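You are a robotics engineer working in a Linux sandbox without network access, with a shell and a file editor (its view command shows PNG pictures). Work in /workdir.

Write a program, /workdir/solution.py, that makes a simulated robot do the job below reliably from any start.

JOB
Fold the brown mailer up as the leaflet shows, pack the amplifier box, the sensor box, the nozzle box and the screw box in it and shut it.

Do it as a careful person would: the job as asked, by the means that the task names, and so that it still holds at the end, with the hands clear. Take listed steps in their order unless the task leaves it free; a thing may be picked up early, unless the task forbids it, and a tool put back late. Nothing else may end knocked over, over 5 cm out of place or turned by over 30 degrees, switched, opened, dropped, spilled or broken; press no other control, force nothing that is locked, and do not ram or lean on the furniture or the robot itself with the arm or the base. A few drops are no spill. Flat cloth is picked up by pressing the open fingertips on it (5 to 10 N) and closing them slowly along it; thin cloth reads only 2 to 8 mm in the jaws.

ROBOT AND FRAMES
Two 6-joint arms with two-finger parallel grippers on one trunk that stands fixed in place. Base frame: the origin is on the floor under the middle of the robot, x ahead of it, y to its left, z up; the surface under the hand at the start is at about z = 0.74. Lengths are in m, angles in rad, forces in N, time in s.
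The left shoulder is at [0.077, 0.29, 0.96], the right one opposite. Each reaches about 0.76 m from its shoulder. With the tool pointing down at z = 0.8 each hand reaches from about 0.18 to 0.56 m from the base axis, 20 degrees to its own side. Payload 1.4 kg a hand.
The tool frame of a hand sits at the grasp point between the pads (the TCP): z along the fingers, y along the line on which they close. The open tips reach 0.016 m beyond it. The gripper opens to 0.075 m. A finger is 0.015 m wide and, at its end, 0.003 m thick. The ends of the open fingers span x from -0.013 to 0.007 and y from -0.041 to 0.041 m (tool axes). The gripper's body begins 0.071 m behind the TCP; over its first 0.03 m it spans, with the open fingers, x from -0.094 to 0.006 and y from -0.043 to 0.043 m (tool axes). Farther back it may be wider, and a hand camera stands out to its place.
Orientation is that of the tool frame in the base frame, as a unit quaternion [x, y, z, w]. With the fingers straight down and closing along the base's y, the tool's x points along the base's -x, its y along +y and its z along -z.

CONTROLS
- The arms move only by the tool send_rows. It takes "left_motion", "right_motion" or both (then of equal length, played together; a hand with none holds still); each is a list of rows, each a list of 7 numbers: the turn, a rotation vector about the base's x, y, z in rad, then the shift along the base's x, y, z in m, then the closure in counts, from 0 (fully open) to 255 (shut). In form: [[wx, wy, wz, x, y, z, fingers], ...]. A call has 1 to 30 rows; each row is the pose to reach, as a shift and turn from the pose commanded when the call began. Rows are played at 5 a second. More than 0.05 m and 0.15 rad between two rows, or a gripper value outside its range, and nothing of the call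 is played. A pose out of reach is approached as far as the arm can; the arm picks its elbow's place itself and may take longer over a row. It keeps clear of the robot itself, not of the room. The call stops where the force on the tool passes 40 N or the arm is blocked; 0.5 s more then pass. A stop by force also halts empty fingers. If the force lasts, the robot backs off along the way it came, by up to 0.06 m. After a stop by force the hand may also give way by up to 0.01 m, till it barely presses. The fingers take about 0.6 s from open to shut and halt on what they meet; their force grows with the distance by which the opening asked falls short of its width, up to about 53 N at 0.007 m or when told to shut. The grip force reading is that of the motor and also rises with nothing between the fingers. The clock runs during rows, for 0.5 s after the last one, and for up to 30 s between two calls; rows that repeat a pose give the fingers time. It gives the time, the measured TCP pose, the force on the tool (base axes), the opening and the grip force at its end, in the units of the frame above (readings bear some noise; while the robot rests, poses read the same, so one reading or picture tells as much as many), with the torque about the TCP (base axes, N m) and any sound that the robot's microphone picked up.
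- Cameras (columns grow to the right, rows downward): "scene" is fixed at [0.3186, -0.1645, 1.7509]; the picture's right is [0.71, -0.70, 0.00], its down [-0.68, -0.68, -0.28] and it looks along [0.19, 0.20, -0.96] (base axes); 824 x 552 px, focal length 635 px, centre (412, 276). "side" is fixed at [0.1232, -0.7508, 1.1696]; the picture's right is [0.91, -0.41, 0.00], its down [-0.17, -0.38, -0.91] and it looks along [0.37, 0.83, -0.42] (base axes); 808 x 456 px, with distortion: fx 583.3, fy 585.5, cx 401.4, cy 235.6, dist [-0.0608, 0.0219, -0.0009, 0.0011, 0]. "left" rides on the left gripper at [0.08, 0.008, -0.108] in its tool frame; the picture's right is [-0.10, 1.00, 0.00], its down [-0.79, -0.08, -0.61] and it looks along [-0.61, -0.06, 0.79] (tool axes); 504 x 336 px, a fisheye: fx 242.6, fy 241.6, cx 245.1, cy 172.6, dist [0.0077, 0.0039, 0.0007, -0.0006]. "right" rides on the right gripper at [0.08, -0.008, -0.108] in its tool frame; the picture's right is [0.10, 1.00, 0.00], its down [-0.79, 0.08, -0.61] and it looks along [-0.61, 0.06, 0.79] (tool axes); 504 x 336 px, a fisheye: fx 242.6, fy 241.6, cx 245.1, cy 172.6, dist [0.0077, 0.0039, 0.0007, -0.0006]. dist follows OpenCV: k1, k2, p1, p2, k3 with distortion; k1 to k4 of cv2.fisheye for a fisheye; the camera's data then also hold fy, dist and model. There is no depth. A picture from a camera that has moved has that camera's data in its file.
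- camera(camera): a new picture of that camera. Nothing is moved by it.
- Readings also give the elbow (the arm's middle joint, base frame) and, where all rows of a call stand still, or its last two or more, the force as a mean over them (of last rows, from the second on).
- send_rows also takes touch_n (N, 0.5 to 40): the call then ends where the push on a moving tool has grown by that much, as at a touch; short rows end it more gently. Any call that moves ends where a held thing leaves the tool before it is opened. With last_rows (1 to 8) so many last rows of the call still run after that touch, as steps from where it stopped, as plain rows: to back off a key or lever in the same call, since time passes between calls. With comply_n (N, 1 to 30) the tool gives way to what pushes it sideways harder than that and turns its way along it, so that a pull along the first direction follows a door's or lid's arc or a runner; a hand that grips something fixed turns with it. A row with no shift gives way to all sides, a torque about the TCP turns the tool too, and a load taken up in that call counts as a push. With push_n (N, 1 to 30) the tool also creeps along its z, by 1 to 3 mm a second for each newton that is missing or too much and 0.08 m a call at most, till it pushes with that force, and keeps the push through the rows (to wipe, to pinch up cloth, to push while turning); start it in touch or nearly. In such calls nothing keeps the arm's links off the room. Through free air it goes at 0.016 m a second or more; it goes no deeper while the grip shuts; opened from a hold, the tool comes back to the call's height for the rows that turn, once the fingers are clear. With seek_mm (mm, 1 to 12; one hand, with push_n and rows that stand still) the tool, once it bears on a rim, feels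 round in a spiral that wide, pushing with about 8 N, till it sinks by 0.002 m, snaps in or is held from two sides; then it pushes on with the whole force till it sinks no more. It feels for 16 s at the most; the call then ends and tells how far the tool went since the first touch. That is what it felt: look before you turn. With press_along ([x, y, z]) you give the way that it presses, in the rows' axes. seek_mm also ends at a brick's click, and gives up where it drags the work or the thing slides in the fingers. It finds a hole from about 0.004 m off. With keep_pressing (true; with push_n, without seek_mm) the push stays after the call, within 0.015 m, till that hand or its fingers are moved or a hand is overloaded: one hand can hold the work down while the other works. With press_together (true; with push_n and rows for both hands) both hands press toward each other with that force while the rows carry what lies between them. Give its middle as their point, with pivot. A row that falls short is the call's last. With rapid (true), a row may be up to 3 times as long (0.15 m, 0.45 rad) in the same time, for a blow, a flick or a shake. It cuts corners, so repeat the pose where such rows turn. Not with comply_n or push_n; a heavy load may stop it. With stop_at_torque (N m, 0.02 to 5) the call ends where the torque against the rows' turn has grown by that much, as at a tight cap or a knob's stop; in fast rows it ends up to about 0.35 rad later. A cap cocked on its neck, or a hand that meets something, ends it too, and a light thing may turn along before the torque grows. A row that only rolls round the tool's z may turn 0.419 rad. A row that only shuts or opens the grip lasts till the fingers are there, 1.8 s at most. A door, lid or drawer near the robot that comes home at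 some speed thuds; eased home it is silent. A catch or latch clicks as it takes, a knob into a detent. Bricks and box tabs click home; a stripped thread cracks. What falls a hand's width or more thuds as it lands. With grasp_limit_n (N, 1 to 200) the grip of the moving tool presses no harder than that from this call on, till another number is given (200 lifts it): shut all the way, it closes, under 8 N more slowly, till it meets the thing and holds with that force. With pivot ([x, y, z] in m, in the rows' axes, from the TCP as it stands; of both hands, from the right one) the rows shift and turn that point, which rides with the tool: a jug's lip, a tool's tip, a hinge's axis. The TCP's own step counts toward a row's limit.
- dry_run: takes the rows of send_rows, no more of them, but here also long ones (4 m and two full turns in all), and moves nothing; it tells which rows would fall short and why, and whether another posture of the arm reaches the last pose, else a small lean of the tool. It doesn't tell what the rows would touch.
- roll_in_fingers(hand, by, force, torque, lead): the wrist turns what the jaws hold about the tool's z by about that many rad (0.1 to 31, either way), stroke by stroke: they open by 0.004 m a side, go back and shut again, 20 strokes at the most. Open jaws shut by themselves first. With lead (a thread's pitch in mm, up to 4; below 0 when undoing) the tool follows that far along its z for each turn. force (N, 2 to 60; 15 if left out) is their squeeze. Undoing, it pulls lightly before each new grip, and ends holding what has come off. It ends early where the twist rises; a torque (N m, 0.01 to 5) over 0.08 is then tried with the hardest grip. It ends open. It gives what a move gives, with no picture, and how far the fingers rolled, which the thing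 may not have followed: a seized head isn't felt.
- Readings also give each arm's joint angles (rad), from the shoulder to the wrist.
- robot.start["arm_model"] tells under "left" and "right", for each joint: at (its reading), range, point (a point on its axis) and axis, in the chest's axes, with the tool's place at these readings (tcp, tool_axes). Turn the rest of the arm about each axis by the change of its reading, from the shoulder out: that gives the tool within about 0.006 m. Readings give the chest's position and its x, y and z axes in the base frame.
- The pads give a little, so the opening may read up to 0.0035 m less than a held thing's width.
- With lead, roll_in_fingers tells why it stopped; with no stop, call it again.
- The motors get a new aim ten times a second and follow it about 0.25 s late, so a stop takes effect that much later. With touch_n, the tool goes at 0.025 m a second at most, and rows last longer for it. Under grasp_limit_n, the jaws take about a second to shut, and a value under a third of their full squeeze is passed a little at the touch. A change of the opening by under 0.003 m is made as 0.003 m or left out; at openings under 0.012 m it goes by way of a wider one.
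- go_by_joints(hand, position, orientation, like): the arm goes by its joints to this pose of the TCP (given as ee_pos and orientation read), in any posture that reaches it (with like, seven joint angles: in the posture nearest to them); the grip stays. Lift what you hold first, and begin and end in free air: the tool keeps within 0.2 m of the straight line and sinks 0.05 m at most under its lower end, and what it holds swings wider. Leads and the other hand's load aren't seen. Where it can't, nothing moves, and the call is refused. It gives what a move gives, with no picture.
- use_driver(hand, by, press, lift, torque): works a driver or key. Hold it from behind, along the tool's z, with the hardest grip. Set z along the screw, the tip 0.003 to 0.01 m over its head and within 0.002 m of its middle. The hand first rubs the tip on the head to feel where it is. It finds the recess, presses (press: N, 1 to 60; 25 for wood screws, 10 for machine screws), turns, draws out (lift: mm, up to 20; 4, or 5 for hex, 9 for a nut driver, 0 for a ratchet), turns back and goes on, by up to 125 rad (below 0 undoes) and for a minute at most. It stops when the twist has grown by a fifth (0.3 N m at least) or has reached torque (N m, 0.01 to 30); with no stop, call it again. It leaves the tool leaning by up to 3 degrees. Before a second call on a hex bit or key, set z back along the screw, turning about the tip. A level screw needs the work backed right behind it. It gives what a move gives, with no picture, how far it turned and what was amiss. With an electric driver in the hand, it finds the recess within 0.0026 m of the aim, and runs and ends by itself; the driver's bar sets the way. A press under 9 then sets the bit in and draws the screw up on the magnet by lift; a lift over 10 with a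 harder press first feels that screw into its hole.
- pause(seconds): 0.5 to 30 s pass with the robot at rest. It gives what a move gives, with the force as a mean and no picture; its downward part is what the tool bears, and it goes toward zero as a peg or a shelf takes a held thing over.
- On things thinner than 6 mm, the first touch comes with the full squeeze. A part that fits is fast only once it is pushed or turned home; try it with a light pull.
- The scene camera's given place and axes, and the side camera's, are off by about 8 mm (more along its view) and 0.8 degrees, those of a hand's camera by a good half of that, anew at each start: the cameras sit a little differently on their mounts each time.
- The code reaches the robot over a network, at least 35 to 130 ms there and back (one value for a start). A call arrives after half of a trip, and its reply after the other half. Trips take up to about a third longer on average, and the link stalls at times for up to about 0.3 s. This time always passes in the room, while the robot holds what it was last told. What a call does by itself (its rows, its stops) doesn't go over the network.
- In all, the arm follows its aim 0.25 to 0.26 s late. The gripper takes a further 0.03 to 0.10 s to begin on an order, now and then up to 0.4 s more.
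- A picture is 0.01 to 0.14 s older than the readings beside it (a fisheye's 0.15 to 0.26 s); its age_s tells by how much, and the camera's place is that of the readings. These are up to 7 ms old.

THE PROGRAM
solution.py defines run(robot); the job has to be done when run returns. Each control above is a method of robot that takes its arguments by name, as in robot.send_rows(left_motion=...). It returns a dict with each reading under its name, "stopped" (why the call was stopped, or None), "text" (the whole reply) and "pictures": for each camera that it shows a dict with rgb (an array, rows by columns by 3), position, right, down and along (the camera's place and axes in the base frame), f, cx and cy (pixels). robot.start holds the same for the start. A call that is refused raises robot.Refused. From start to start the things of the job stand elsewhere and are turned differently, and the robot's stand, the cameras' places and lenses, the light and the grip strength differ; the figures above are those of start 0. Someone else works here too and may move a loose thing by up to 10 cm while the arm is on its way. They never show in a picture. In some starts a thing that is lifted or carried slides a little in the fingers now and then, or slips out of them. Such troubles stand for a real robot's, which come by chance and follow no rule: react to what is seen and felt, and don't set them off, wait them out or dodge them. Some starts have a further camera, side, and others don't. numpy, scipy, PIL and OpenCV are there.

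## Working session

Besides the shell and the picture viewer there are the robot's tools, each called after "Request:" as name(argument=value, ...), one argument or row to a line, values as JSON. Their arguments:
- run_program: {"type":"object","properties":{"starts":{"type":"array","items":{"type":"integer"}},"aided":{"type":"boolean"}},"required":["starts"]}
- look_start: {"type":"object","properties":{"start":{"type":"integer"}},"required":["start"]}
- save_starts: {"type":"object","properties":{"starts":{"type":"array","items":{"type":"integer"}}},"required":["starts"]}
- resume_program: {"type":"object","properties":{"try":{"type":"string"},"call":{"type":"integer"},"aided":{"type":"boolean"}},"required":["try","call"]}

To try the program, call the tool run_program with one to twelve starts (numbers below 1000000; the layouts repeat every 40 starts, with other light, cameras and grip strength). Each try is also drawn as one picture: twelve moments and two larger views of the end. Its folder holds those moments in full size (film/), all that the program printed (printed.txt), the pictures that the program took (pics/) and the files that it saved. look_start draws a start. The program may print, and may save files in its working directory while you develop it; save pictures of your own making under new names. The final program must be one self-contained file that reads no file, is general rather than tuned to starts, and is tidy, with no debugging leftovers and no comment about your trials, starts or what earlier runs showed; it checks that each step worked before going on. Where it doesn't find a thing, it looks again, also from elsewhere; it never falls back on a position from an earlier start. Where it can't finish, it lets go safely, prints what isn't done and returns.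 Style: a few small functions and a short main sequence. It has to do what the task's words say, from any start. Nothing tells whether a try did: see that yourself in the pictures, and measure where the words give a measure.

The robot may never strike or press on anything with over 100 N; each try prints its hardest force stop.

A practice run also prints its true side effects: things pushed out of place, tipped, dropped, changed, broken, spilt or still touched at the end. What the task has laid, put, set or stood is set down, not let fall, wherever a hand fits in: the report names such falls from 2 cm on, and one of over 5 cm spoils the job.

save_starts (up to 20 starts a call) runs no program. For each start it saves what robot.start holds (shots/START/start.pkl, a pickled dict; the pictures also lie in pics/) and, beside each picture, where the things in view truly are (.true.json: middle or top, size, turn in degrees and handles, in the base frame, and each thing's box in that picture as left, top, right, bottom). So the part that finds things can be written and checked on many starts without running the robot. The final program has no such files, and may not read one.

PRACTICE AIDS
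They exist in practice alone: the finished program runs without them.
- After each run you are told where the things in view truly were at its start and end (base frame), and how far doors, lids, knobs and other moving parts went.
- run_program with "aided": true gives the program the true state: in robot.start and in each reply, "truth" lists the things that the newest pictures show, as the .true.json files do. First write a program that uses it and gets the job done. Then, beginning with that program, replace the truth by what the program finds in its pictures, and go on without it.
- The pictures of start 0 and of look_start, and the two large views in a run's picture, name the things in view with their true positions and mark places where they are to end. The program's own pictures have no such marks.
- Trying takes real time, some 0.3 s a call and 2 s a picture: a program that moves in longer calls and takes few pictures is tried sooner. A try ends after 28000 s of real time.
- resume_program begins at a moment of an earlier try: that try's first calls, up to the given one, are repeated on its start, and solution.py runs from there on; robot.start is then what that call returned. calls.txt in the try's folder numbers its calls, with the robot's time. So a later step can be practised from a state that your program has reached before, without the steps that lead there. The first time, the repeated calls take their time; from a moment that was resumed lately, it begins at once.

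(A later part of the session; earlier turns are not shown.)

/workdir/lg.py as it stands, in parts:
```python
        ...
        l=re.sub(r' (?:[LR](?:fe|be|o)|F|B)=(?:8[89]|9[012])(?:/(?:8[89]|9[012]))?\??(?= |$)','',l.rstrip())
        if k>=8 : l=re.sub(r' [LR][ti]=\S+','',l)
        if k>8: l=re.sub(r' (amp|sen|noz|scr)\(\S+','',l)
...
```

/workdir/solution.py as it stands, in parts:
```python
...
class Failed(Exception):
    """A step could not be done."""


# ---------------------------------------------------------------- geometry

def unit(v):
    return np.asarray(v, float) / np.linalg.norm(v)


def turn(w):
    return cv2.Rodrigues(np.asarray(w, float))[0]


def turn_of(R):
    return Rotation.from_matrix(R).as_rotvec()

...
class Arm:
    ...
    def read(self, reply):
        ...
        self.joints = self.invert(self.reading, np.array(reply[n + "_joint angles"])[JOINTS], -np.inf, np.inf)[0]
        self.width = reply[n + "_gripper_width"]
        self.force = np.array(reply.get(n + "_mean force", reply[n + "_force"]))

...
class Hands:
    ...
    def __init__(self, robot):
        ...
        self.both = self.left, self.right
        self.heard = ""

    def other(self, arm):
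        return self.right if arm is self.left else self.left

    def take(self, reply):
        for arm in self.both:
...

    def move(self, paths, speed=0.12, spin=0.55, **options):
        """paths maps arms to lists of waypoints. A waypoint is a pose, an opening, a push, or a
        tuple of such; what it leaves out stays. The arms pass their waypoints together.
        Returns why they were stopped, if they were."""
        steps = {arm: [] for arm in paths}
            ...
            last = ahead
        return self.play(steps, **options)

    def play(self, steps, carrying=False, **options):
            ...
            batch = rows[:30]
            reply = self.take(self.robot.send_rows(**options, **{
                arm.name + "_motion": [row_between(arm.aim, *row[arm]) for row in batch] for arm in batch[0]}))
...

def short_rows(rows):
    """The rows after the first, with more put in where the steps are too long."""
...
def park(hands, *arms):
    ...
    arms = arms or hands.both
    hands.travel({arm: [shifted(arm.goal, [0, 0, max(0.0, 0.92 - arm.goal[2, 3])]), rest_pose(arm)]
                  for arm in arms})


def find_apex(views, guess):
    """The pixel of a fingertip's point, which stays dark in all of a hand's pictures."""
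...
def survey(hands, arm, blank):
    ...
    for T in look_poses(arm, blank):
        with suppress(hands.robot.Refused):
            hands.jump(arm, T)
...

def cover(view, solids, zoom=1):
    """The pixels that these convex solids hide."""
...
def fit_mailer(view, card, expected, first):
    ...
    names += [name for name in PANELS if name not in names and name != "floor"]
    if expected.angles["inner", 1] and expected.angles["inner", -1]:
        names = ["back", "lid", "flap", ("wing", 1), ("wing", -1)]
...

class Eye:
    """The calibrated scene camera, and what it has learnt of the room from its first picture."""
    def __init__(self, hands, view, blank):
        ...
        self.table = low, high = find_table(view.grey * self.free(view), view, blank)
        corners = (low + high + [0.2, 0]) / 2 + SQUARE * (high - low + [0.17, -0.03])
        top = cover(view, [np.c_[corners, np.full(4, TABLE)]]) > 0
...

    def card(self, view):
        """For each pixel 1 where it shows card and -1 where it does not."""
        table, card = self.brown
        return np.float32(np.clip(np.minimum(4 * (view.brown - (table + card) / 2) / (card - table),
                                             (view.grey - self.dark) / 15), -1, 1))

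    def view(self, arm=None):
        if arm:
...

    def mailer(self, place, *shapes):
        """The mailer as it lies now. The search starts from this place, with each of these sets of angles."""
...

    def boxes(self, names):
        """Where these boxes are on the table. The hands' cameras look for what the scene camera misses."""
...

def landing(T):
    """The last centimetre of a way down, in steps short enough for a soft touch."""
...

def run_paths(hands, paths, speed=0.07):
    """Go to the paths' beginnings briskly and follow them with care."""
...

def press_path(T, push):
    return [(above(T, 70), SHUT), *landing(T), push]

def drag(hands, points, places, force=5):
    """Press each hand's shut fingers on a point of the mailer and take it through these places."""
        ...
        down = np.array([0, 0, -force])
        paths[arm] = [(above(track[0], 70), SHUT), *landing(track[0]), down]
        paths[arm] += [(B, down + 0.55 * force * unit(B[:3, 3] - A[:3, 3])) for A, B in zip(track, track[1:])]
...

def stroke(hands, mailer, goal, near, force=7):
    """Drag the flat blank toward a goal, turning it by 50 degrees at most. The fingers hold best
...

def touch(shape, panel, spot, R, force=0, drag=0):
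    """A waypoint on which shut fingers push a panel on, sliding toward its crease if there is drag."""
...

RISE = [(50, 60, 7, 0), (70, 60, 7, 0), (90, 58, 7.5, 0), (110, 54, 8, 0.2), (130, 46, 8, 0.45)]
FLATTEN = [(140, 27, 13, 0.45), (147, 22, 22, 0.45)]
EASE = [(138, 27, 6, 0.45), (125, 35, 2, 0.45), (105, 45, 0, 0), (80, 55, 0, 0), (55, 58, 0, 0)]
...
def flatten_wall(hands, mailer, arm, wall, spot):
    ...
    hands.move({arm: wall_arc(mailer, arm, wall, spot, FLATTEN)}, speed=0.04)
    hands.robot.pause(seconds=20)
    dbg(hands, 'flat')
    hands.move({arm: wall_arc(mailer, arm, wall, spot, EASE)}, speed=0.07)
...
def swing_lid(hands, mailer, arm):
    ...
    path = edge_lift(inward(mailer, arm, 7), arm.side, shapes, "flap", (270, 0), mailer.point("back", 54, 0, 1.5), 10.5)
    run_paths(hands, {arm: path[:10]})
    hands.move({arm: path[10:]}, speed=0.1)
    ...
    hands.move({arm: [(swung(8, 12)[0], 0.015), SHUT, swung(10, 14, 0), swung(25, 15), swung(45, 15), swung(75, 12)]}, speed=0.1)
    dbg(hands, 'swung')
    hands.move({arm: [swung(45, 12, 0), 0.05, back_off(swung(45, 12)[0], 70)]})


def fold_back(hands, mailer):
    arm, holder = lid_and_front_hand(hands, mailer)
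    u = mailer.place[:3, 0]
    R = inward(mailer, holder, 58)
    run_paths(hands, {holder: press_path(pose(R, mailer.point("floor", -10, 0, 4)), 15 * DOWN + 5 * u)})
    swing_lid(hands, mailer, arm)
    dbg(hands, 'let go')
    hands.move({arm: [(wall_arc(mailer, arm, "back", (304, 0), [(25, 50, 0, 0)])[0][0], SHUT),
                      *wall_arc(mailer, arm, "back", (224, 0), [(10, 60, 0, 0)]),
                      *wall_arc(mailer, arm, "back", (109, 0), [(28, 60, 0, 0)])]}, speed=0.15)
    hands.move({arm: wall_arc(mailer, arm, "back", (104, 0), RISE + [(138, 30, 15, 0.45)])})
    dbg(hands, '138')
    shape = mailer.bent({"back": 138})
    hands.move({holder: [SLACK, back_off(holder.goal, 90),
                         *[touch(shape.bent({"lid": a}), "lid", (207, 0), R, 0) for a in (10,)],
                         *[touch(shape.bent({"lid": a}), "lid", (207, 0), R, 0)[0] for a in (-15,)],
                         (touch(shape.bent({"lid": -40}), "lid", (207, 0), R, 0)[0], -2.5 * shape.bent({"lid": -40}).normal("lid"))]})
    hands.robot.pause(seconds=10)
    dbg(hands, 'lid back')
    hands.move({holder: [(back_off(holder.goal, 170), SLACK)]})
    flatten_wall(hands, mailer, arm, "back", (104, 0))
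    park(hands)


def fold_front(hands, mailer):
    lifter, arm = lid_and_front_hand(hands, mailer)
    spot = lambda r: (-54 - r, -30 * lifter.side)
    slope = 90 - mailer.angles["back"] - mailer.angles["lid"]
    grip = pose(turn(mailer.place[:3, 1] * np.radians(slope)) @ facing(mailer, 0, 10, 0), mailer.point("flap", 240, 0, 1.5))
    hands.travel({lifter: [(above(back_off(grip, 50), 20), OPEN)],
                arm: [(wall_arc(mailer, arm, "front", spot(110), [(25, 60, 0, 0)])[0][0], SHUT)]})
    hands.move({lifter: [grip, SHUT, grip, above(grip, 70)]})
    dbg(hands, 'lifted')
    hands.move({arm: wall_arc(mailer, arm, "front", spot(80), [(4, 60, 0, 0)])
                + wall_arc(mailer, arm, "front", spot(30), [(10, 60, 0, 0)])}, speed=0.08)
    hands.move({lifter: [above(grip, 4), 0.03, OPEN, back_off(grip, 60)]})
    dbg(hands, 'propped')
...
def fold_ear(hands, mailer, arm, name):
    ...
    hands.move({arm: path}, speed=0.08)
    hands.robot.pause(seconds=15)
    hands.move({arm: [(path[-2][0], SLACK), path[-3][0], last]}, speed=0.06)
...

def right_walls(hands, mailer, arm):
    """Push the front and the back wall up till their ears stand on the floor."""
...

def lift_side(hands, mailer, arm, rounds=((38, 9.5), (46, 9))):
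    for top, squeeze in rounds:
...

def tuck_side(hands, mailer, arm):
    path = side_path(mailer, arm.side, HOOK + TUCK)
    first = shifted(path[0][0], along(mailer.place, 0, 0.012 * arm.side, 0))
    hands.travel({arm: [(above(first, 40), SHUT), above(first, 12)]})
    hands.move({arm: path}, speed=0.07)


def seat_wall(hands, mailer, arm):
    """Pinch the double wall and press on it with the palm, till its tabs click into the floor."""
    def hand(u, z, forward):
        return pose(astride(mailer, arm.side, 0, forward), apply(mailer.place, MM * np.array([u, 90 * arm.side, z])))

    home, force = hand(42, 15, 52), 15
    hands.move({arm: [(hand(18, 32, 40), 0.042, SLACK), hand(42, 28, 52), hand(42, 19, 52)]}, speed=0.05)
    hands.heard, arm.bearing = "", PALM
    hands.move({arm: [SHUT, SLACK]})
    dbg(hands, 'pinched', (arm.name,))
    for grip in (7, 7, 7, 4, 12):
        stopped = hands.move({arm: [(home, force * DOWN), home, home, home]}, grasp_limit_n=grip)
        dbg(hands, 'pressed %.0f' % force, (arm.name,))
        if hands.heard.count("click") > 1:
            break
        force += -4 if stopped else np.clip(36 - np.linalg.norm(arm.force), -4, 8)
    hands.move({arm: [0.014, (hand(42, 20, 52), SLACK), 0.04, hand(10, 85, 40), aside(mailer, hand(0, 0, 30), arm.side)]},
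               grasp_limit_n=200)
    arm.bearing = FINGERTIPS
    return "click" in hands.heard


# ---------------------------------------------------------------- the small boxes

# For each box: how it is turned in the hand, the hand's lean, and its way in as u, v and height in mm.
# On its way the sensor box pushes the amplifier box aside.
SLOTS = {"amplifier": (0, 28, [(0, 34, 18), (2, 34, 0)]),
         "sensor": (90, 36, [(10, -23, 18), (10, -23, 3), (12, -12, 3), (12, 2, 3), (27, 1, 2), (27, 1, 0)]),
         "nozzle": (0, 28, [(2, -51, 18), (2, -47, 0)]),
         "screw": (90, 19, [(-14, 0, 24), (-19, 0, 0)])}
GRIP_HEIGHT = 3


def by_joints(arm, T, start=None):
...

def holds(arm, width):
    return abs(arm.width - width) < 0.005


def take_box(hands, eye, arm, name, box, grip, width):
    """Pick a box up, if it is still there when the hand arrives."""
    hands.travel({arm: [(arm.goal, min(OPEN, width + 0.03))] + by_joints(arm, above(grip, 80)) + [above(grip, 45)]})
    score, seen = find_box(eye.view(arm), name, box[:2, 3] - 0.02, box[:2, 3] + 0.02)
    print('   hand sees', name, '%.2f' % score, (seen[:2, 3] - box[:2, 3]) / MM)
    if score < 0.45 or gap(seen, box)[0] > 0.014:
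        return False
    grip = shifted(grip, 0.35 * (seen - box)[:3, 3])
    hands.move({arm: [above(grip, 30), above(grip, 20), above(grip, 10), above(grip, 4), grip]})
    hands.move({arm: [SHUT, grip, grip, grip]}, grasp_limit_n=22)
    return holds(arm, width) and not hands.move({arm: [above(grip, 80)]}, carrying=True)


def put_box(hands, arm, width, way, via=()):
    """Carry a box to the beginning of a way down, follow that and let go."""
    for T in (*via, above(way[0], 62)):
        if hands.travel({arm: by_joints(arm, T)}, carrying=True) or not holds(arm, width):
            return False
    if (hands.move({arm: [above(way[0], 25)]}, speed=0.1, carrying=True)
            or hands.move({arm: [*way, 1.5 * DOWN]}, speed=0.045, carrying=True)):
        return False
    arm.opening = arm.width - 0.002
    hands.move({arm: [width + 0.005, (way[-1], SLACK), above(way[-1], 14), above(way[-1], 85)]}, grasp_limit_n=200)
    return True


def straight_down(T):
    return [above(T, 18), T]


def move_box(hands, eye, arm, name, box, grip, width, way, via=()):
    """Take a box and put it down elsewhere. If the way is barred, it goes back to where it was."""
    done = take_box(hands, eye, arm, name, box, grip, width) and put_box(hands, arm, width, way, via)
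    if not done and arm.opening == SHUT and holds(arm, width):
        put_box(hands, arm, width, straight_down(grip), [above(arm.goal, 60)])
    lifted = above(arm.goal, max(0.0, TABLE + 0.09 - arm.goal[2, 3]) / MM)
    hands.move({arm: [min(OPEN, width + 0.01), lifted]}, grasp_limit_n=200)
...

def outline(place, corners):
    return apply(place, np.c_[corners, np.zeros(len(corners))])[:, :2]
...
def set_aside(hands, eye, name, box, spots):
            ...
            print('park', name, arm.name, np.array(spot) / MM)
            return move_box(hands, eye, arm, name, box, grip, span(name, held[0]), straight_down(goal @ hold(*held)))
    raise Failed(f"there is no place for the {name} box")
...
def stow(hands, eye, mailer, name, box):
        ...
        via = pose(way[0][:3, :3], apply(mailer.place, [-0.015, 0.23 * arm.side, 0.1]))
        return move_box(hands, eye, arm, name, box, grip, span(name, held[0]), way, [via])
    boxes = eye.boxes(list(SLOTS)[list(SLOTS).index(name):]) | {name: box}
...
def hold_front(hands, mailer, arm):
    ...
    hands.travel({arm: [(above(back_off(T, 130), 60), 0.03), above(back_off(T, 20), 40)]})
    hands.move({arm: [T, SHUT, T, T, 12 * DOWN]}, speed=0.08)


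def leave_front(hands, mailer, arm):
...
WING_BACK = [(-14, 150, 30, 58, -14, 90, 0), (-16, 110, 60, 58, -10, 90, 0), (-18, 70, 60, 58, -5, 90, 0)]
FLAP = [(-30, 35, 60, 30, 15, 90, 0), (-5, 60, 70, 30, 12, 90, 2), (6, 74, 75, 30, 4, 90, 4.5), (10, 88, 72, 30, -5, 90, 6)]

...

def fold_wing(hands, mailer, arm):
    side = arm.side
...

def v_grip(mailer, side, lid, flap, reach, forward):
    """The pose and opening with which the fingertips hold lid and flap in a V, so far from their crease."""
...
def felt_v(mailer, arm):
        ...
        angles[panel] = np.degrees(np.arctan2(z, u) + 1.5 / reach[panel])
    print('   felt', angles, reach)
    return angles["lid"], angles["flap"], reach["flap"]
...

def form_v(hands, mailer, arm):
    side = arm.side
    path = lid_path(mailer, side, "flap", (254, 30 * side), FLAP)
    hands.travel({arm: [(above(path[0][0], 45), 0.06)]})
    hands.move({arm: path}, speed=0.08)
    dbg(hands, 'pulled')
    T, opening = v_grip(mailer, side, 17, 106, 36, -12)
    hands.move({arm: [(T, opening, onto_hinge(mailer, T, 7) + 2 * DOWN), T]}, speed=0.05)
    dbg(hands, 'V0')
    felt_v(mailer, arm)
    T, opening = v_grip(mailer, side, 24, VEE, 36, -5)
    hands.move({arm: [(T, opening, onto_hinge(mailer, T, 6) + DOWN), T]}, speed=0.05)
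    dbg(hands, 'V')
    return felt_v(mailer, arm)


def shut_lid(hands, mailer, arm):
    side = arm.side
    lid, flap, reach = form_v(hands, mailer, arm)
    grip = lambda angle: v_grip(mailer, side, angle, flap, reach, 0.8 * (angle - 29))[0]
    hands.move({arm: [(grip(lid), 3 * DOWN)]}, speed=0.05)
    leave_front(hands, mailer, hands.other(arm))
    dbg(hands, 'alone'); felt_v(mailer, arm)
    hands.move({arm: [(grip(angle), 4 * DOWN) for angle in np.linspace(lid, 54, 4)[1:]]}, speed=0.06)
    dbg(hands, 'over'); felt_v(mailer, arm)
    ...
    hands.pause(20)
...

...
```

```bash
cd /workdir && cp -r src src_ctx12 && python3 - <<'E'
from ed import *
# ---- a_math / b_arm
sub('a_math','''    """A step could not be done."""
''','''    """A step could not be done."""


class Stopped(Failed):
    """A move ended before its goal."""


class OutOfReach(Stopped):
    """The arm could not follow its path."""


def check(condition, trouble):
    if not condition:
        raise Failed(trouble)
''')
sub('b_arm','''        self.width = reply[n + "_gripper_width"]
''','''        self.width, self.grip = reply[n + "_gripper_width"], reply[n + "_finger_force"]
''')
sub('b_arm','self.heard = ""\n\n    def other','self.clicks = 0\n\n    def other')
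cut('b_arm','    def take(self, reply):','    def move(self, paths','''    def call(self, control, **arguments):
        try:
            reply = getattr(self.robot, control)(**arguments)
        except self.robot.Refused as refusal:
            raise Failed(str(refusal)) from refusal
        for arm in self.both:
            arm.read(reply)
        self.clicks += reply["text"].count("click")
        return reply

    def pause(self, seconds=0.5):
        self.call("pause", seconds=seconds)

    def picture(self, name):
        return self.robot.camera(camera=name)["pictures"][name]

    def jump(self, arm, T):
        """Go to a pose by the joints; this also makes the commanded pose known."""
        q, _ = arm.solve(T)
        aim = arm.order(q)
        tcp = aim @ inverse(TO_TIP)
        reply = self.call("go_by_joints", hand=arm.name, position=tcp[:3, 3].tolist(),
                          orientation=Rotation.from_matrix(tcp[:3, :3]).as_quat().tolist(),
                          like=np.insert(q - arm.offset, 2, 0).tolist())
        arm.aim, arm.goal, arm.lost = aim, T, bool(reply["stopped"])
        if arm.lost:
            arm.rebase()
            raise Stopped(reply["stopped"])

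    def travel(self, paths, speed=0.2, **options):
        """Move briskly through free air, by the joints where the straight way is barred.
        An arm whose commanded pose was lost at a stop gets it anew."""
        ends = {arm: reduce(waypoint, path, arm.state()) for arm, path in paths.items()}
        try:
            self.move(paths, speed=speed, spin=0.7, **options)
        except OutOfReach:
            for arm, (T, _, _) in ends.items():
                self.jump(arm, T)
            self.move({arm: [end] for arm, end in ends.items()}, **options)
        for arm in paths:
            if arm.lost:
                self.jump(arm, arm.goal)

''')
sub('b_arm','''The arms pass their waypoints together.
        Returns why they were stopped, if they were."""''','''The arms pass their waypoints together."""''')
sub('b_arm','        return self.play(steps, **options)','        self.play(steps, **options)')
cut('b_arm','            reply = self.take(self.robot.send_rows','def short_rows','''            reply = self.call("send_rows", **options, **{
                arm.name + "_motion": [row_between(arm.aim, *row[arm]) for row in batch] for arm in batch[0]})
            stopped, short = reply["stopped"], reply["text"].partition(OUT_OF_REACH)[2]
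            row = re.search(r"row (\\d+)", stopped or short)
            done = min(int(row[1]), len(batch)) if row else len(batch)
            for arm, (aim, opening) in batch[done - 1].items():
                arm.aim, arm.opening, arm.lapsed = aim, opening, False
            for arm in self.both:
                if stopped or f"{arm.name} hand {OUT_OF_REACH}" in reply["text"]:
                    arm.aim, arm.lost, arm.lapsed = arm.reading, True, arm not in steps and arm.push.any()
            if shortfall(short) > 0.015 or stopped and (carrying or "left the tool" not in stopped):
                for arm in steps:
                    if arm.aim is arm.reading:
                        arm.rebase()
                    else:
                        arm.goal = arm.true_pose()
                raise Stopped(stopped) if stopped else OutOfReach("a pose is out of reach")
            rows = rows[done:] or rows[-1:] * bool(stopped)


def shortfall(text):
    miss = re.search(r"short by ([\\d.]+) m and ([\\d.]+) rad", text)
    return float(miss[1]) + 0.1 * float(miss[2]) if miss else np.inf if text else 0


''')
sub('d_calib','with suppress(hands.robot.Refused):','with suppress(Failed):')
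sub('d_calib','def find_apex','''def draw_back(hands):
    """Let go and take the hands out of the work along their fingers, the one that holds it down last."""
    for arm in sorted(hands.both, key=lambda arm: -arm.push[2]):
        arm.bearing = FINGERTIPS
        if arm.goal[2, 3] < TABLE + 0.3 and gap(arm.goal, rest_pose(arm))[0] > 0.1:
            opening = min(OPEN, arm.width + 0.02 * (arm.opening < arm.width - MM))
            for step in ((SLACK, opening), above(back_off(arm.goal, 70), 15)):
                with suppress(Stopped):
                    hands.move({arm: [step]}, grasp_limit_n=200)


def attempt(hands, step, *arguments):
    """Do a step and take the hands aside. Returns whether it went through."""
    try:
        step(hands, *arguments)
    except Failed as trouble:
        print('TROUBLE', step, repr(trouble)[:150])
        dbg(hands, 'trouble', ('scene',))
        draw_back(hands)
        return False
    finally:
        park(hands)
    return True


def find_apex''')

# ---- looking
sub('f_look','if expected.angles["inner", 1] and expected.angles["inner", -1]:','if expected.angles["inner", 1] == expected.angles["inner", -1] == 90:')
sub('f_look','class Eye:','''def search_mailer(view, card, place, shapes):
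    """The best fit among these shapes and the share of the card that it explains. The search widens as
    long as that share is small. The first shape is the likeliest."""
    far, area, fits = (64, 32, 16, 8, 4, 2), max(1.0, card[card > 0].sum()), []
    searches = [(0, (6, (4, 2)), 0.95), (0, (3, far), 0.95), (0, (2, far[:4]), 0.88)]
    for yaw, first, enough in searches + [(yaw, (3, far), 0.88) for yaw in (40, -40, 80, -80)]:
        for angles in shapes:
            score, mailer = fit_mailer(view, card, Mailer(turned(place, yaw), angles), first)
            fits.append((score / area + 0.005 * (angles is shapes[0]), mailer))
        share, mailer = max(fits, key=lambda fit: fit[0])
        if share > enough:
            break
    return share, mailer


def card_between(view, table, card):
    """For each pixel 1 where it is as brown as card and -1 where it is as grey as the table."""
    return np.float32(np.clip(4 * (view.brown - (table + card) / 2) / (card - table), -1, 1))


class Eye:''')
cut('f_look','    def card(self, view):','    def view(self','''    def card(self, view):
        return np.float32(np.clip((view.grey - self.dark) / 15, -1, card_between(view, *self.brown)))

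''')
cut('f_look','    def mailer(self, place','    def boxes(self','''    def side_look(self, arm, place):
        """A slanting view from a hand's camera, and where it shows card against the table."""
        self.hands.travel({arm: [(pose(attitude(-90 * arm.side), place[:3, 3] + [0, 0.2 * arm.side, 0.22]), OPEN)]})
        view = self.view(arm)
        park(self.hands, arm)
        low, high = self.table
        top = cover(view, [np.insert(rim_points((low + high) / 2 + SQUARE * (high - low - 0.02)), 2, TABLE, 1)]) > 0
        top &= view.grey > 0.35 * np.median(view.grey[top])
        table = np.median(view.brown[top])
        return view, top * card_between(view, table, max(table + 0.08, np.percentile(view.brown[top], 97)))

    def mailer(self, place, *shapes, from_side=False):
        """The mailer as it lies now, sought from this place. The hands' cameras look for it if the
        scene camera fails, or if its height matters."""
        for arm in (None, *self.hands.both)[from_side:]:
            if arm:
                view, card = self.side_look(arm, place)
            else:
                view = self.view()
                card = self.card(view) * self.plain * self.free(view)
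            share, mailer = search_mailer(view, filled(card), place, shapes)
            dbg_look(self, view, card, place, shapes, share, mailer, arm)
            if share > 0.78:
                return mailer
        raise Failed("the mailer does not look as it should")

''')

# ---- folding
cut('g_fold','def run_paths','def press_path','''def follow(hands, paths, speed=0.07):
    """Go to the paths' beginnings briskly and follow them with care."""
    hands.travel({arm: path[:1] for arm, path in paths.items()})
    hands.move({arm: path[1:] for arm, path in paths.items()}, speed=speed)


def tip_in(mailer, arm):
    """Where the fingertips are in the mailer's frame, in mm."""
    return apply(inverse(mailer.place), arm.true_pose()[:3, 3]) / MM


def check_pinch(arm):
    check(0.001 < arm.width < 0.006, "the card is not between the fingers")


''')
cut('g_fold','        paths[arm] = [(above(track[0], 70), SHUT), *landing(track[0]), down]','SPOTS =','''        paths[arm] = press_path(track[0], down)
        paths[arm] += [(B, down + 0.55 * force * unit(B[:3, 3] - A[:3, 3])) for A, B in zip(track, track[1:])]
        paths[arm] += [track[-1], down, SLACK, above(track[-1], 70)]
    follow(hands, paths, 0.08)


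''')
cut('g_fold','def stroke(','def touch(','''def stroke(hands, start, goal, near):
    """Drag the flat blank from one place toward another. The fingers hold best on small panels
    far from the middle."""
    places = [between(start, goal, t) for t in np.linspace(0, 1, 7)]
    tracks = np.array([apply(place, np.c_[SPOTS, np.zeros(len(SPOTS))]) for place in places])
    beyond = np.maximum(0, near - tracks[..., 0].min(0)) + np.maximum(0, tracks[..., 0].max(0) - 0.56)
    drag(hands, {arm: SPOTS[np.argmax((arm.side * tracks[..., 1]).min(0) - 10 * beyond)] for arm in hands.both}, places)


''')
sub('g_fold','def drag(hands, points, places, force=5):','def drag(hands, points, places, force=7):')
sub('g_fold','''RISE = [(50, 60, 7, 0), (70, 60, 7, 0), (90, 58, 7.5, 0), (110, 54, 8, 0.2), (130, 46, 8, 0.45)]
''','''# The wall's angle, the hand's lean, its push and the share of that which goes into friction.
BACK_ARC = [(50, 60, 7, 0), (70, 60, 7, 0), (90, 58, 7.5, 0), (110, 54, 8, 0.2), (130, 46, 8, 0.45), (138, 30, 15, 0.45)]
FRONT_HALF = [(15, 60, 5, 0), (25, 60, 8, 0), (37, 60, 9, 0), (55, 60, 9, 0), (80, 59, 8.5, 0)]
FRONT_ARC = [(50, 60, 3, 0), (70, 60, 7, 0), (90, 58, 8, 0), (110, 54, 8.5, 0.2), (130, 46, 8.5, 0.45), (139, 44, 13, 0.45)]
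''')
sub('g_fold','''    hands.robot.pause(seconds=20)
''','''    hands.pause(20)
''')
sub('g_fold','run_paths(hands, {arm: path[:10]})','follow(hands, {arm: path[:10]})')
cut('g_fold',"    dbg(hands, 'swung')",None,'''    dbg(hands, 'swung')
    check_pinch(arm)
    hands.move({arm: [swung(45, 12, 0), 0.05, back_off(swung(45, 12)[0], 70)]})


def bend_lid_back(hands, mailer, arm):
    """While the back wall is held down, push the lid up and back, so that it will stand clear of the opening."""
    R = inward(mailer, arm, 58)
    path = [touch(mailer.bent({"back": 138, "lid": angle}), "lid", (207, 0), R, force)
            for angle, force in ((10, 0), (-15, 0), (-40, -2.5))]
    hands.move({arm: [SLACK, back_off(arm.goal, 90), *path]})
    hands.pause(10)
    dbg(hands, 'lid back')
    hands.move({arm: [(back_off(arm.goal, 170), SLACK)]})


def fold_back(hands, mailer):
    arm, holder = lid_and_front_hand(hands, mailer)
    lying, mailer = mailer.angles["back"] < 18, Mailer(mailer.place)
    hold = pose(inward(mailer, holder, 58), mailer.point("floor", -10, 0, 4))
    follow(hands, {holder: press_path(hold, along(mailer.place, 5, 0, -15))})
    if lying:
        swing_lid(hands, mailer, arm)
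    way_under = [wall_arc(mailer, arm, "back", (u, 0), [(angle, lean, 0, 0)])[0][0]
                 for u, angle, lean in ((304, 25, 50), (224, 10, 60), (109, 28, 60))]
    follow(hands, {arm: [(way_under[0], SHUT), *way_under[1:]]}, 0.15)
    hands.move({arm: wall_arc(mailer, arm, "back", (104, 0), BACK_ARC)})
    dbg(hands, '138')
    bend_lid_back(hands, mailer, holder)
    flatten_wall(hands, mailer, arm, "back", (104, 0))


def front_arc(mailer, arm, radius, rows):
    return wall_arc(mailer, arm, "front", (-54 - radius, 30 * arm.side), rows)


def prop_front(hands, mailer, lifter, arm):
    """Lift the mailer by its tuck flap and lower it with its front wall on a finger. It slides
    toward the lid as it comes down; returns how it then lies."""
    slope = 90 - mailer.angles["back"] - mailer.angles["lid"]
    grip = pose(turn(mailer.place[:3, 1] * np.radians(slope)) @ facing(mailer, 0, 10, 0), mailer.point("flap", 240, 0, 1.5))
    hands.travel({lifter: [(above(back_off(grip, 50), 20), OPEN)]})
    hands.move({lifter: [grip, SHUT, grip, above(grip, 75)]})
    dbg(hands, 'lifted')
    try:
        check_pinch(lifter)
        hands.move({arm: front_arc(mailer, arm, 85, [(7, 60, 0, 0)]) + front_arc(mailer, arm, 32, [(16, 60, 0, 0)])}, speed=0.06)
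    finally:
        hands.move({lifter: [above(grip, 4), 0.03, OPEN, back_off(grip, 60)]})
    dbg(hands, 'propped')
    return Mailer(shifted(mailer.place, along(mailer.place, 0.017, 0, 0)))


def fold_front(hands, mailer):
    """The floor is held close to the wall till that is half up, then farther off to leave it room."""
    holder, arm = lid_and_front_hand(hands, mailer)
    hands.travel({arm: [(front_arc(mailer, arm, 110, [(25, 60, 0, 0)])[0][0], SHUT)]})
    if mailer.angles["front"] < 25:
        mailer = prop_front(hands, Mailer(mailer.place, {name: mailer.angles[name] for name in ("back", "lid")}), holder, arm)
    else:
        hands.move({arm: front_arc(mailer, arm, 85, [(12, 60, 0, 0)]) + front_arc(mailer, arm, 46, [(15, 60, 0, 0)])}, speed=0.06)
    near, far = (pose(facing(mailer, 0, 25, 0), mailer.point("floor", u, 10 * holder.side, 4)) for u in (-20, 9))
    hands.travel({holder: [(above(far, 230), SHUT), above(far, 80), above(near, 30)]})
    hands.move({holder: [above(near, 24), above(near, 20), above(near, 17), *landing(near), 17 * DOWN]}, speed=0.07)
    dbg(hands, 'held')
    hands.move({arm: front_arc(mailer, arm, 46, FRONT_HALF)}, speed=0.07)
    dbg(hands, 'half')
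    check(tip_in(mailer, arm)[2] > 25, "the finger has slid down the front wall")
    hands.move({arm: front_arc(mailer, arm, 46, [(55, 60, 3, 0), (32, 60, 0, 0)])}, speed=0.07)
    hands.move({holder: [SLACK, above(near, 12), *landing(far), along(mailer.place, -3, 0, -17)]}, speed=0.07)
    hands.move({arm: front_arc(mailer, arm, 46, FRONT_ARC)}, speed=0.07)
    dbg(hands, '139')
    check(tip_in(mailer, arm)[2] > 10, "the finger has slid down the front wall")
    hands.move({holder: [SLACK, above(holder.goal, 230)]})
    flatten_wall(hands, mailer, arm, "front", (-105, 30 * arm.side))


def carry(hands, mailer, place, arm):
    """Lift the mailer by its tuck flap and set it down at this place."""
    def grip(share):
        shape = Mailer(between(mailer.place, place, share), mailer.angles)
        return shape.frame("flap") @ pose(turn([0, np.radians(87), 0]) @ attitude(-90 * arm.side, 67, -90 * arm.side),
                                          MM * np.array([243, 40 * arm.side, 1.5]))

    hands.travel({arm: [(above(back_off(grip(0), 30), 50), OPEN)]})
    hands.move({arm: [grip(0), SHUT, grip(0)]})
    check_pinch(arm)
    try:
        hands.move({arm: [above(grip(share), 55) for share in (0, 0.33, 0.66, 1)]}, carrying=True)
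    finally:
        down = shifted(arm.goal, [0, 0, grip(1)[2, 3] + 0.003 - arm.goal[2, 3]])
        hands.move({arm: [down, 0.03, OPEN, above(back_off(down, 60), 40)]})
''')

# ---- sides
sub('h_sides','hands.robot.pause(seconds=15)','hands.pause(15)')
sub('h_sides','def right_walls','''def fold_ears(hands, mailer, arm):
    mailer, holder = Mailer(mailer.place, {"front": 82, "back": 82}), hands.other(arm)
    hold_floor(hands, mailer, holder, 0.071)
    for name in EAR_ARCS:
        fold_ear(hands, mailer, arm, name)
    leave_floor(hands, mailer, holder)


def right_walls''')
cut('h_sides','def lift_side',None,'''def tuck_side(hands, mailer, arm):
    """Roll the side flap over the ears. The other hand keeps the front and back wall out of its way."""
    path = side_path(mailer, arm.side, HOOK + TUCK)
    first = shifted(path[0][0], along(mailer.place, 0, 0.012 * arm.side, 0))
    hands.travel({arm: [(above(first, 40), SHUT), above(first, 12)]})
    hands.move({arm: path[:-2]}, speed=0.07)
    for spread in (0.06, 0.065):
        hands.move({arm: [path[-3], *path[-3:]], hands.other(arm): [spread]}, speed=0.07)
        dbg(hands, 'tucked', (arm.name,))
        if tip_in(mailer, arm)[2] < 48:
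            return
    raise Failed("the inner wall does not go in")


def seat_wall(hands, mailer, arm):
    """Pinch the double wall and press on it with the palm, till its tabs click into the floor."""
    def hand(u, z, forward):
        return pose(astride(mailer, arm.side, 0, forward), apply(mailer.place, MM * np.array([u, 90 * arm.side, z])))

    home, force, clicks = hand(42, 15, 52), 15, hands.clicks
    hands.move({arm: [(hand(18, 32, 40), 0.042, SLACK), hand(42, 28, 52), hand(42, 19, 52)], hands.other(arm): [0.04]}, speed=0.05)
    arm.bearing = PALM
    hands.move({arm: [SHUT, SLACK]})
    dbg(hands, 'pinched', (arm.name,))
    for grip in (7, 7, 7, 4, 12):
        try:
            hands.move({arm: [(home, force * DOWN), home, home, home]}, grasp_limit_n=grip)
            force += np.clip(36 - np.linalg.norm(arm.force), -4, 8)
        except Stopped:
            force -= 4
        dbg(hands, 'pressed %.0f' % force, (arm.name,))
        if hands.clicks > clicks + 1:
            break
    hands.move({arm: [0.014, (hand(42, 20, 52), SLACK), 0.04, hand(10, 85, 40), aside(mailer, hand(0, 0, 30), arm.side)]},
               grasp_limit_n=200)
    arm.bearing = FINGERTIPS


def roll_side(hands, mailer, arm, clicks):
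    """Fold one side wall, unless its tabs have been heard since there were so many clicks."""
    if hands.clicks > clicks:
        return
    side, holder, seen, mailer = arm.side, hands.other(arm), mailer.angles, Mailer(mailer.place)
    hold_floor(hands, mailer, holder, 0.04)
    hands.move({holder: [along(mailer.place, 0, 4 * side, -17)]})
    if seen["outer", side] < 28:
        if seen["inner", -side] < 45:
            right_walls(hands, mailer, arm)
        for top, squeeze in ((38, 9.5), (46, 9)):
            follow(hands, {arm: lift_path(mailer, side, top, squeeze)})
        dbg(hands, 'lifted', (arm.name,))
    tuck_side(hands, mailer, arm)
    seat_wall(hands, mailer, arm)
    leave_floor(hands, mailer, holder)
    check(hands.clicks > clicks, "the tabs have not clicked in")
''')

# ---- packing
cut('i_pack','def holds(arm, width)','def outline(','''def holds(arm, width):
    return arm.opening == SHUT and abs(arm.width - width) < 0.005


def take_box(hands, eye, arm, name, box, grip, width):
    """Pick a box up, if it is still there when the hand arrives."""
    hands.travel({arm: [(arm.goal, min(OPEN, width + 0.03))] + by_joints(arm, above(grip, 80)) + [above(grip, 45)]})
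    score, seen = find_box(eye.view(arm), name, box[:2, 3] - 0.02, box[:2, 3] + 0.02)
    print('   hand sees', name, '%.2f' % score, (seen[:2, 3] - box[:2, 3]) / MM)
    check(score > 0.45 and gap(seen, box)[0] < 0.014, "the box has been moved")
    grip = shifted(grip, 0.35 * (seen - box)[:3, 3])
    hands.move({arm: [above(grip, 30), above(grip, 20), above(grip, 10), above(grip, 4), grip]})
    hands.move({arm: [SHUT, grip, grip, grip]}, grasp_limit_n=22)
    check(holds(arm, width), "the fingers have missed the box")
    hands.move({arm: [above(grip, 80)]}, carrying=True)


def put_box(hands, arm, width, way, via):
    """Carry a box to the beginning of a way down, follow that and let go."""
    for T in (*via, above(way[0], 62)):
        hands.travel({arm: by_joints(arm, T)}, carrying=True)
        check(holds(arm, width), "the box has slipped out")
    hands.move({arm: [above(way[0], 25)]}, speed=0.1, carrying=True)
    hands.move({arm: [*way, 1.5 * DOWN]}, speed=0.045, carrying=True)
    arm.opening = arm.width - 0.002
    hands.move({arm: [width + 0.005, (way[-1], SLACK), above(way[-1], 14), above(way[-1], 85)]}, grasp_limit_n=200)


def straight_down(T):
    return [above(T, 18), T]


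def move_box(hands, eye, arm, name, box, grip, width, way, via=()):
    """Take a box and put it down elsewhere. If the way is barred, it goes back to where it was."""
    try:
        take_box(hands, eye, arm, name, box, grip, width)
        put_box(hands, arm, width, way, via)
    finally:
        if holds(arm, width):
            put_box(hands, arm, width, straight_down(grip), [at_least(arm.goal, 0.09), *via])
    for T in via:
        hands.travel({arm: [T]})


''')
sub('i_pack','return move_box(hands, eye, arm, name, box, grip, span(name, held[0]), straight_down(goal @ hold(*held)))','return attempt(hands, move_box, eye, arm, name, box, grip, span(name, held[0]), straight_down(goal @ hold(*held)))')
sub('i_pack','return move_box(hands, eye, arm, name, box, grip, span(name, held[0]), way, [via])','return attempt(hands, move_box, eye, arm, name, box, grip, span(name, held[0]), way, [via])')
sub('d_calib','[shifted(arm.goal, [0, 0, max(0.0, 0.92 - arm.goal[2, 3])]), rest_pose(arm)]\n                  for arm in arms})','[at_least(arm.goal, 0.18), rest_pose(arm)] for arm in arms})')
sub('g_fold','def landing(T):','''def at_least(T, height):
    """A pose, raised if it is less than this high over the table."""
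    return shifted(T, [0, 0, max(0.0, TABLE + height - T[2, 3])])


def landing(T):''')

# ---- closing
sub('j_close','''    hands.move({arm: [T, SHUT, T, T, 12 * DOWN]}, speed=0.08)
''','''    hands.move({arm: [T, SHUT, T, T, 12 * DOWN]}, speed=0.08)
    check_pinch(arm)
''')
sub('j_close','VEE = 137\n\n\n','')
cut('j_close','def fold_wing','def v_grip','''def flatten_wing(hands, mailer, arm):
    """Pinch a half folded wing flat on the lid, from where it springs back to a right angle."""
    side = arm.side
    path, back = (lid_path(mailer, side, ("wing", side), (166, 114 * side), rows) for rows in (WING, WING_BACK))
    first, last = path[0][0], back[-1][0]
    hands.travel({arm: [(back_off(first, 50), 0.07)]})
    hands.move({arm: path}, speed=0.08)
    dbg(hands, 'flat')
    check(arm.grip > 22, "the wing is not between the fingers")
    hands.move({arm: back + [back_off(last, 60), above(back_off(last, 130), 40)]})


def squared(mailer):
    """The mailer with upright walls and the lid's slope as it was seen."""
    seen = mailer.angles
    return Mailer(mailer.place, {"front": 90, "back": 90, "lid": seen["back"] + seen["lid"] - 90, "flap": seen["flap"]})


def fold_wing(hands, mailer, arm):
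    mailer, holder = squared(mailer), hands.other(arm)
    hold_front(hands, mailer, holder)
    bend_wing(hands, mailer, arm)
    flatten_wing(hands, mailer, arm)
    leave_front(hands, mailer, holder)


def bend_flap(hands, mailer, arm):
    """Pinch the tuck flap and wrench it round, so that it stays about half folded."""
    def grip(lid, flap, force=0):
        shape, R = mailer.bent({"lid": lid, "flap": flap}), sideways(mailer, arm.side, 28, np.clip(lid + flap, 0, 62))
        return pose(R, shape.point("flap", 232, 33 * arm.side, 1.5)), -force * shape.normal("lid")

    first, last = grip(mailer.angles["lid"], mailer.angles["flap"])[0], grip(-32, 60)[0]
    hands.travel({arm: [(above(back_off(first, 90), 10), OPEN), back_off(first, 60)]})
    hands.move({arm: [first, 0.03, SHUT, *[grip(*row) for row in WRENCH]]})
    dbg(hands, 'wrenched')
    check_pinch(arm)
    hands.move({arm: [(last, SLACK), 0.05, back_off(last, 70)]})


''')
sub('j_close','FLAP = [','WRENCH = [(-26, 28, 2), (-32, 55, 4), (-38, 80, 5), (-42, 104, 5)]\nFLAP = [')
cut('j_close','def form_v','def press_lid_path','''def form_v(hands, mailer, arm):
    """Pull the flap down and pinch it against the lid, in a V so narrow that it cannot slip out."""
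    path = lid_path(mailer, arm.side, "flap", (254, 30 * arm.side), FLAP)
    hands.travel({arm: [(above(path[0][0], 45), 0.06)]})
    hands.move({arm: path}, speed=0.08)
    dbg(hands, 'pulled')
    for lid, flap, forward, force in ((17, 106, -12, 7), (24, 137, -5, 6)):
        T, opening = v_grip(mailer, arm.side, lid, flap, 36, forward)
        hands.move({arm: [(T, opening, onto_hinge(mailer, T, force) + 1.5 * DOWN), T]}, speed=0.05)
        dbg(hands, 'V')


def shut_lid(hands, mailer, arm):
    """Swing the lid down with its flap held in, till that is behind the front wall, and press it home."""
    mailer, holder = squared(mailer), hands.other(arm)
    hold_front(hands, mailer, holder)
    bend_flap(hands, mailer, arm)
    form_v(hands, mailer, arm)
    lid, flap, reach = felt_v(mailer, arm)
    swing = [v_grip(mailer, arm.side, angle, flap, reach, 0.8 * (angle - 29))[0] for angle in np.linspace(lid, 70, 7)]
    hands.move({arm: [(swing[0], 3 * DOWN)]}, speed=0.05)
    leave_front(hands, mailer, holder)
    hands.move({arm: [(T, 4 * DOWN) for T in swing[1:]]}, speed=0.055)
    dbg(hands, 'in'); felt_v(mailer, arm)
    hands.move({arm: press_lid_path(mailer, arm.side)}, speed=0.05)
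    dbg(hands, 'shut')
    hands.pause(20)
    hands.move({arm: [SLACK, above(arm.goal, 10)]}, speed=0.03)


''')
sub('j_close',"print('   felt', angles, reach)","print('   felt', np.array([*angles.values(), *reach.values()]))")

# ---- the job
cut('k_main','def side_wall',None,'''def ears(side, front=90, back=90):
    return {("front ear", side): front, ("back ear", side): back}


def side_wall(side, outer=90, top=90, inner=90):
    return {("outer", side): outer, ("top", side): top, ("inner", side): inner}


FLAT = {}
BACK_UP = {"back": 95, "lid": -23} | pair("back ear", -44)
WALLS_UP = BACK_UP | {"front": 97} | pair("front ear", -44)
EARS_IN = {"front": 90, "back": 90, "lid": -22} | ears(1) | ears(-1)
OPEN_BOX = EARS_IN | side_wall(1) | side_wall(-1)
WINGS_IN = OPEN_BOX | pair("wing", 90)
CLOSED = WINGS_IN | {"lid": 90, "flap": 90}


def work(hands, eye, mailer, step, arguments, shapes, from_side=False):
    """Do a step till the mailer is seen in the first of these shapes. The others are those
    that it may have if the step fails; the last is the one that it had before."""
    folded = [name for name, angle in shapes[0].items() if angle - shapes[-1].get(name, 0) > 60]
    for _ in range(4):
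        done = attempt(hands, step, mailer, *arguments)
        mailer = eye.mailer(mailer.place, *shapes, from_side=from_side)
        if done and all(mailer.angles[name] > 65 for name in folded):
            return mailer
    raise Failed("it does not stay folded")


def make_room(hands, eye, mailer):
    """Set aside the boxes that lie where the mailer is folded."""
    zones, moved = busy_zones(mailer.place, *eye.places), set()
    for _ in range(12):
        boxes = eye.boxes(SLOTS)
        check(len(boxes) == len(SLOTS), "not all boxes were found")
        names = [name for name in in_the_way(hands, zones, boxes) if name not in moved or room(zones, boxes[name][:2, 3]) < 0]
        if not names:
            return eye.mailer(mailer.place, FLAT)
        name, box = names[0], boxes[names[0]]
        for_other_hand = eye.places[1][0, 3] + 0.03, -0.08 * np.sign(box[1, 3])
        if set_aside(hands, eye, name, box, parking_places(eye, zones, name, boxes) + [for_other_hand]):
            moved.add(name)
    raise Failed("the boxes are still in the way")


def lay_sideways(hands, eye, mailer):
    """Drag the blank to its first work place, turning it by 50 degrees at a time."""
    place = eye.places[0]
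    for _ in range(12):
        if np.less(gap(mailer.place, place), [0.018, 0.08]).all():
            return mailer
        goal = between(mailer.place, place, min(1, np.radians(50) / (gap(mailer.place, place)[1] + 1e-9)))
        attempt(hands, stroke, mailer.place, goal, eye.table[0][0] + 0.02)
        mailer = eye.mailer(between(mailer.place, goal, 0.66), FLAT)
    raise Failed("the blank does not follow the fingers")


def lay_upright(hands, eye, mailer, shape):
    """Carry the mailer to its second work place, unless it lies there."""
    place = eye.places[1]
    for _ in range(4):
        if np.less(gap(mailer.place, place), [0.03, 0.2]).all():
            return mailer
        done = attempt(hands, carry, mailer, place, lid_and_front_hand(hands, mailer)[0])
        mailer = eye.mailer(place if done else mailer.place, shape)
    raise Failed("the mailer could not be carried")


def raise_back(hands, eye, mailer):
    return work(hands, eye, mailer, fold_back, [], [BACK_UP, {"back": 35, "lid": 10}, FLAT])


def raise_front(hands, eye, mailer):
    return work(hands, eye, mailer, fold_front, [], [WALLS_UP, BACK_UP | {"front": 40}, BACK_UP])


def turn_ears_in(hands, eye, mailer):
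    before = WALLS_UP | {"front": 82, "back": 82}
    mailer = lay_upright(hands, eye, mailer, WALLS_UP)
    for arm in hands.both:
        shapes = [before | ears(arm.side, *angles) for angles in product((90, -44), repeat=2)]
        mailer, before = work(hands, eye, mailer, fold_ears, [arm], shapes), shapes[0]
    return mailer


def roll_sides(hands, eye, mailer):
    before = EARS_IN
    for arm in (hands.right, hands.left):
        mailer = lay_upright(hands, eye, mailer, before)
        shapes = [before | side_wall(arm.side, *angles) for angles in ((90, 90, 90), (45, 45, 20), (12, 4, 12))]
        mailer, before = work(hands, eye, mailer, roll_side, [arm, hands.clicks], shapes), shapes[0]
    return mailer


def pack_box(hands, eye, mailer, name):
    put = False
    for _ in range(5):
        box = eye.boxes([name]).get(name)
        check(put or box is not None, f"the {name} box was not found")
        if box is None or within(rectangle(mailer.place, -54, 54, 90), box[:2, 3]) > 0:
            return mailer
        put = stow(hands, eye, mailer, name, box)
        mailer = eye.mailer(mailer.place, OPEN_BOX, OPEN_BOX | {"lid": 5})
        if eye.packed(mailer, name):
            return mailer
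    raise Failed(f"the {name} box could not be put in")


def pack(hands, eye, mailer):
    mailer = lay_upright(hands, eye, mailer, OPEN_BOX)
    for name in SLOTS:
        mailer = pack_box(hands, eye, mailer, name)
    return mailer


def turn_wings_in(hands, eye, mailer):
    before = OPEN_BOX
    for arm in (hands.right, hands.left):
        shapes = [before | {("wing", arm.side): angle} for angle in (90, 0)]
        mailer, before = work(hands, eye, mailer, fold_wing, [arm], shapes), shapes[0]
    return mailer


def shut(hands, eye, mailer):
    ajar = [WINGS_IN | {"lid": lid, "flap": 58} for lid in (48, 15, -20)]
    return work(hands, eye, mailer, shut_lid, [hands.left], [CLOSED, *ajar, WINGS_IN], from_side=True)


STEPS = {"making room": make_room, "turning the blank": lay_sideways, "the back wall": raise_back,
         "the front wall": raise_front, "the ears": turn_ears_in, "the side walls": roll_sides,
         "packing the boxes": pack, "the lid's wings": turn_wings_in, "shutting the lid": shut}


def run(robot):
    hands, undone = Hands(robot), dict(STEPS)
    try:
        view, blank = calibrate(hands)
        eye, mailer = Eye(hands, view, blank), Mailer(blank)
        for name, step in STEPS.items():
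            mailer = step(hands, eye, mailer)
            del undone[name]
        print("The mailer is folded, packed and shut.")
    except Failed as trouble:
        with suppress(Failed):
            draw_back(hands)
            park(hands)
        print(f"Gave up: {trouble}. Not done: {', '.join(undone)}.")
''')
sub('k_main','''def work_places(eye, blank):
    """Where the mailer is folded: first with its lid to one side, then with it away from the robot."""
    (near, right), (_, left) = eye.table
    side = np.sign(blank[1, 0])
    y = np.clip([-0.06 * side, 0], right + 0.25, left - 0.25)
    return flat(np.clip(near + 0.19, 0.39, 0.44), y[0], side * np.pi / 2), flat(max(0.39, near + 0.1), y[1], 0)


''','')
sub('f_look','def cover(','''def work_places(table, blank):
    """Where the mailer is folded: first with its lid to one side, then with it away from the robot."""
    (near, right), (_, left) = table
    side = np.sign(blank[1, 0])
    y = np.clip([-0.06 * side, 0], right + 0.25, left - 0.25)
    return flat(np.clip(near + 0.19, 0.39, 0.44), y[0], side * np.pi / 2), flat(max(0.39, near + 0.1), y[1], 0)


def cover(''')
sub('f_look','''        corners = (low + high + [0.2, 0])''','''        self.places = work_places(self.table, blank)
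        corners = (low + high + [0.2, 0])''')
# ---- dev
cut('dev','_mailer=Eye.mailer','def dbg_shots','''def dbg_look(eye,view,card,place,shapes,share,m,arm):
    H=eye.hands; spy=H.robot
    LOOKS_LOG.append(dict(n=spy.n,place=place,shapes=shapes,joints=[a.joints for a in H.both],got=(m.place,m.angles),T=dict(spy.T),t=spy.time,cam=view.T,arm=arm and arm.name))
    if arm or share<0.9:
        im=view.rgb[...,::-1].copy(); c,_=cv2.findContours(cover(view,m.solids()),cv2.RETR_LIST,cv2.CHAIN_APPROX_NONE); cv2.drawContours(im,c,-1,(0,255,0),1)
        cv2.imwrite(f'l{spy.n:03d}.jpg',np.hstack([im,np.dstack([np.uint8(127+127*card)]*3)]))
    out=f'[{spy.n}] SEE{"-"+arm.name if arm else ""} q{share:.2f} {m.place[:2,3]/MM} {np.degrees(yaw_of(m.place)):.1f}'
    if 'brown mailer' in spy.T:
        t=true_mailer(spy); out+=f' err {(m.place[:2,3]-t[:2,3])/MM} {np.degrees(wrap(yaw_of(m.place)-yaw_of(t))):.1f}'
    ta={KEYS[SHORT[k]]: t for k, t in spy.T.items() if k in SHORT}
    for k,a in m.angles.items():
        t=ta.get(k)
        if k!='floor' and (abs(a)>8 or (t and abs(t['now'])>8)): out+=f" {NAMES[k]}={a:.0f}"+(f"/{t['now']:.0f}"+'?'*(t['n']<spy.n-4*bool(arm)) if t else '')
    print(out+box_report(H))

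''')
sub('dev',"H.heard = ''","H.clicks = 0")
sub('dev',"def dbg(H,label,cams=('side',)):\n    snap(H,*cams); report(H,label,true_mailer(H.robot),[a for a in H.both if np.linalg.norm(a.push)>0])","def dbg(H,label,cams=('side',)):\n    if 'brown mailer' not in H.robot.T: return print(label,[(a.name,(a.true_pose()[:3,3]-a.goal[:3,3])/MM,round(a.width/MM,1),round(a.grip)) for a in H.both if a.push.any()])\n    snap(H,*[c if c in H.robot.cams else 'scene' for c in cams]); report(H,label,true_mailer(H.robot),[a for a in H.both if np.linalg.norm(a.push)>0])")
sub('dev',"s.time = 0; s.note(robot.start)","s.time = 0; s.note(robot.start); s.cams=set(robot.start.get('pictures') or ['side'])|{'scene','left','right'}")
E
cat > exp.py <<'E'
import traceback,time
UNTIL=99
def run(robot):
    t0=time.time(); k=-1; steps=list(STEPS.values())
    try:
        if 'CKPT' in globals():
            H,X=load(robot); eye,m,first=X['eye'],X['m'],min(8,X['stage'])
        else:
            H=Hands(Spy(robot)); view,blank=calibrate(H); eye=Eye(H,view,blank); m=Mailer(blank); first=0
            print('table',eye.table[0]/MM)
        for k in range(first,min(UNTIL,len(steps))):
            save(H,str(k),eye=eye,m=m,stage=k); print('====',k,steps[k].__name__,'t %.0f real %.0f'%(H.robot.time,time.time()-t0))
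            m=steps[k](H,eye,m)
        save(H,str(k+1),eye=eye,m=m,stage=k+1); say('END',re.sub(r' [LR]\w+=\S+','',LOG[-2])[:200])
    except Exception as e:
        print(traceback.format_exc()); say('FAILED',k,repr(e)[:200])
    finally:
        flush(); say('real %.0f'%(time.time()-t0),'troubles',[l[18:].split(' at ')[0]+':'+l.split('>')[-1][:60] for l in LOG if l.startswith('TROUBLE')])
E
sed -i 's/if k>=8 :/if k>=6 :/; s/if k>8:/if k>6:/' lg.py
grep -n "def rim_points" -A6 src/c_vision.py; python3 mk.py exp.py runs/091_start6/ck_10.pkl && python3 -m pyflakes solution.py 2>&1 | cut -c1-150 | head -20; python3 -c "
import pickle;d=pickle.load(open('shots/3/start.pkl','rb'));print(d['pictures'].keys())"
```

```text
68:def rim_points(polygon, step=0.004):
69-    """Points along a polygon's longer sides, with their outward normals."""
70-    found = []
71-    for a, b in zip(polygon, np.roll(polygon, -1, 0)):
72-        length, along = np.linalg.norm(b - a), unit(b - a)
73-        normal = np.array([-along[1], along[0]])
74-        if length > 0.012:
resume at call [364]
python3.13: No module named pyflakes
dict_keys(['scene', 'right', 'left', 'side'])
```

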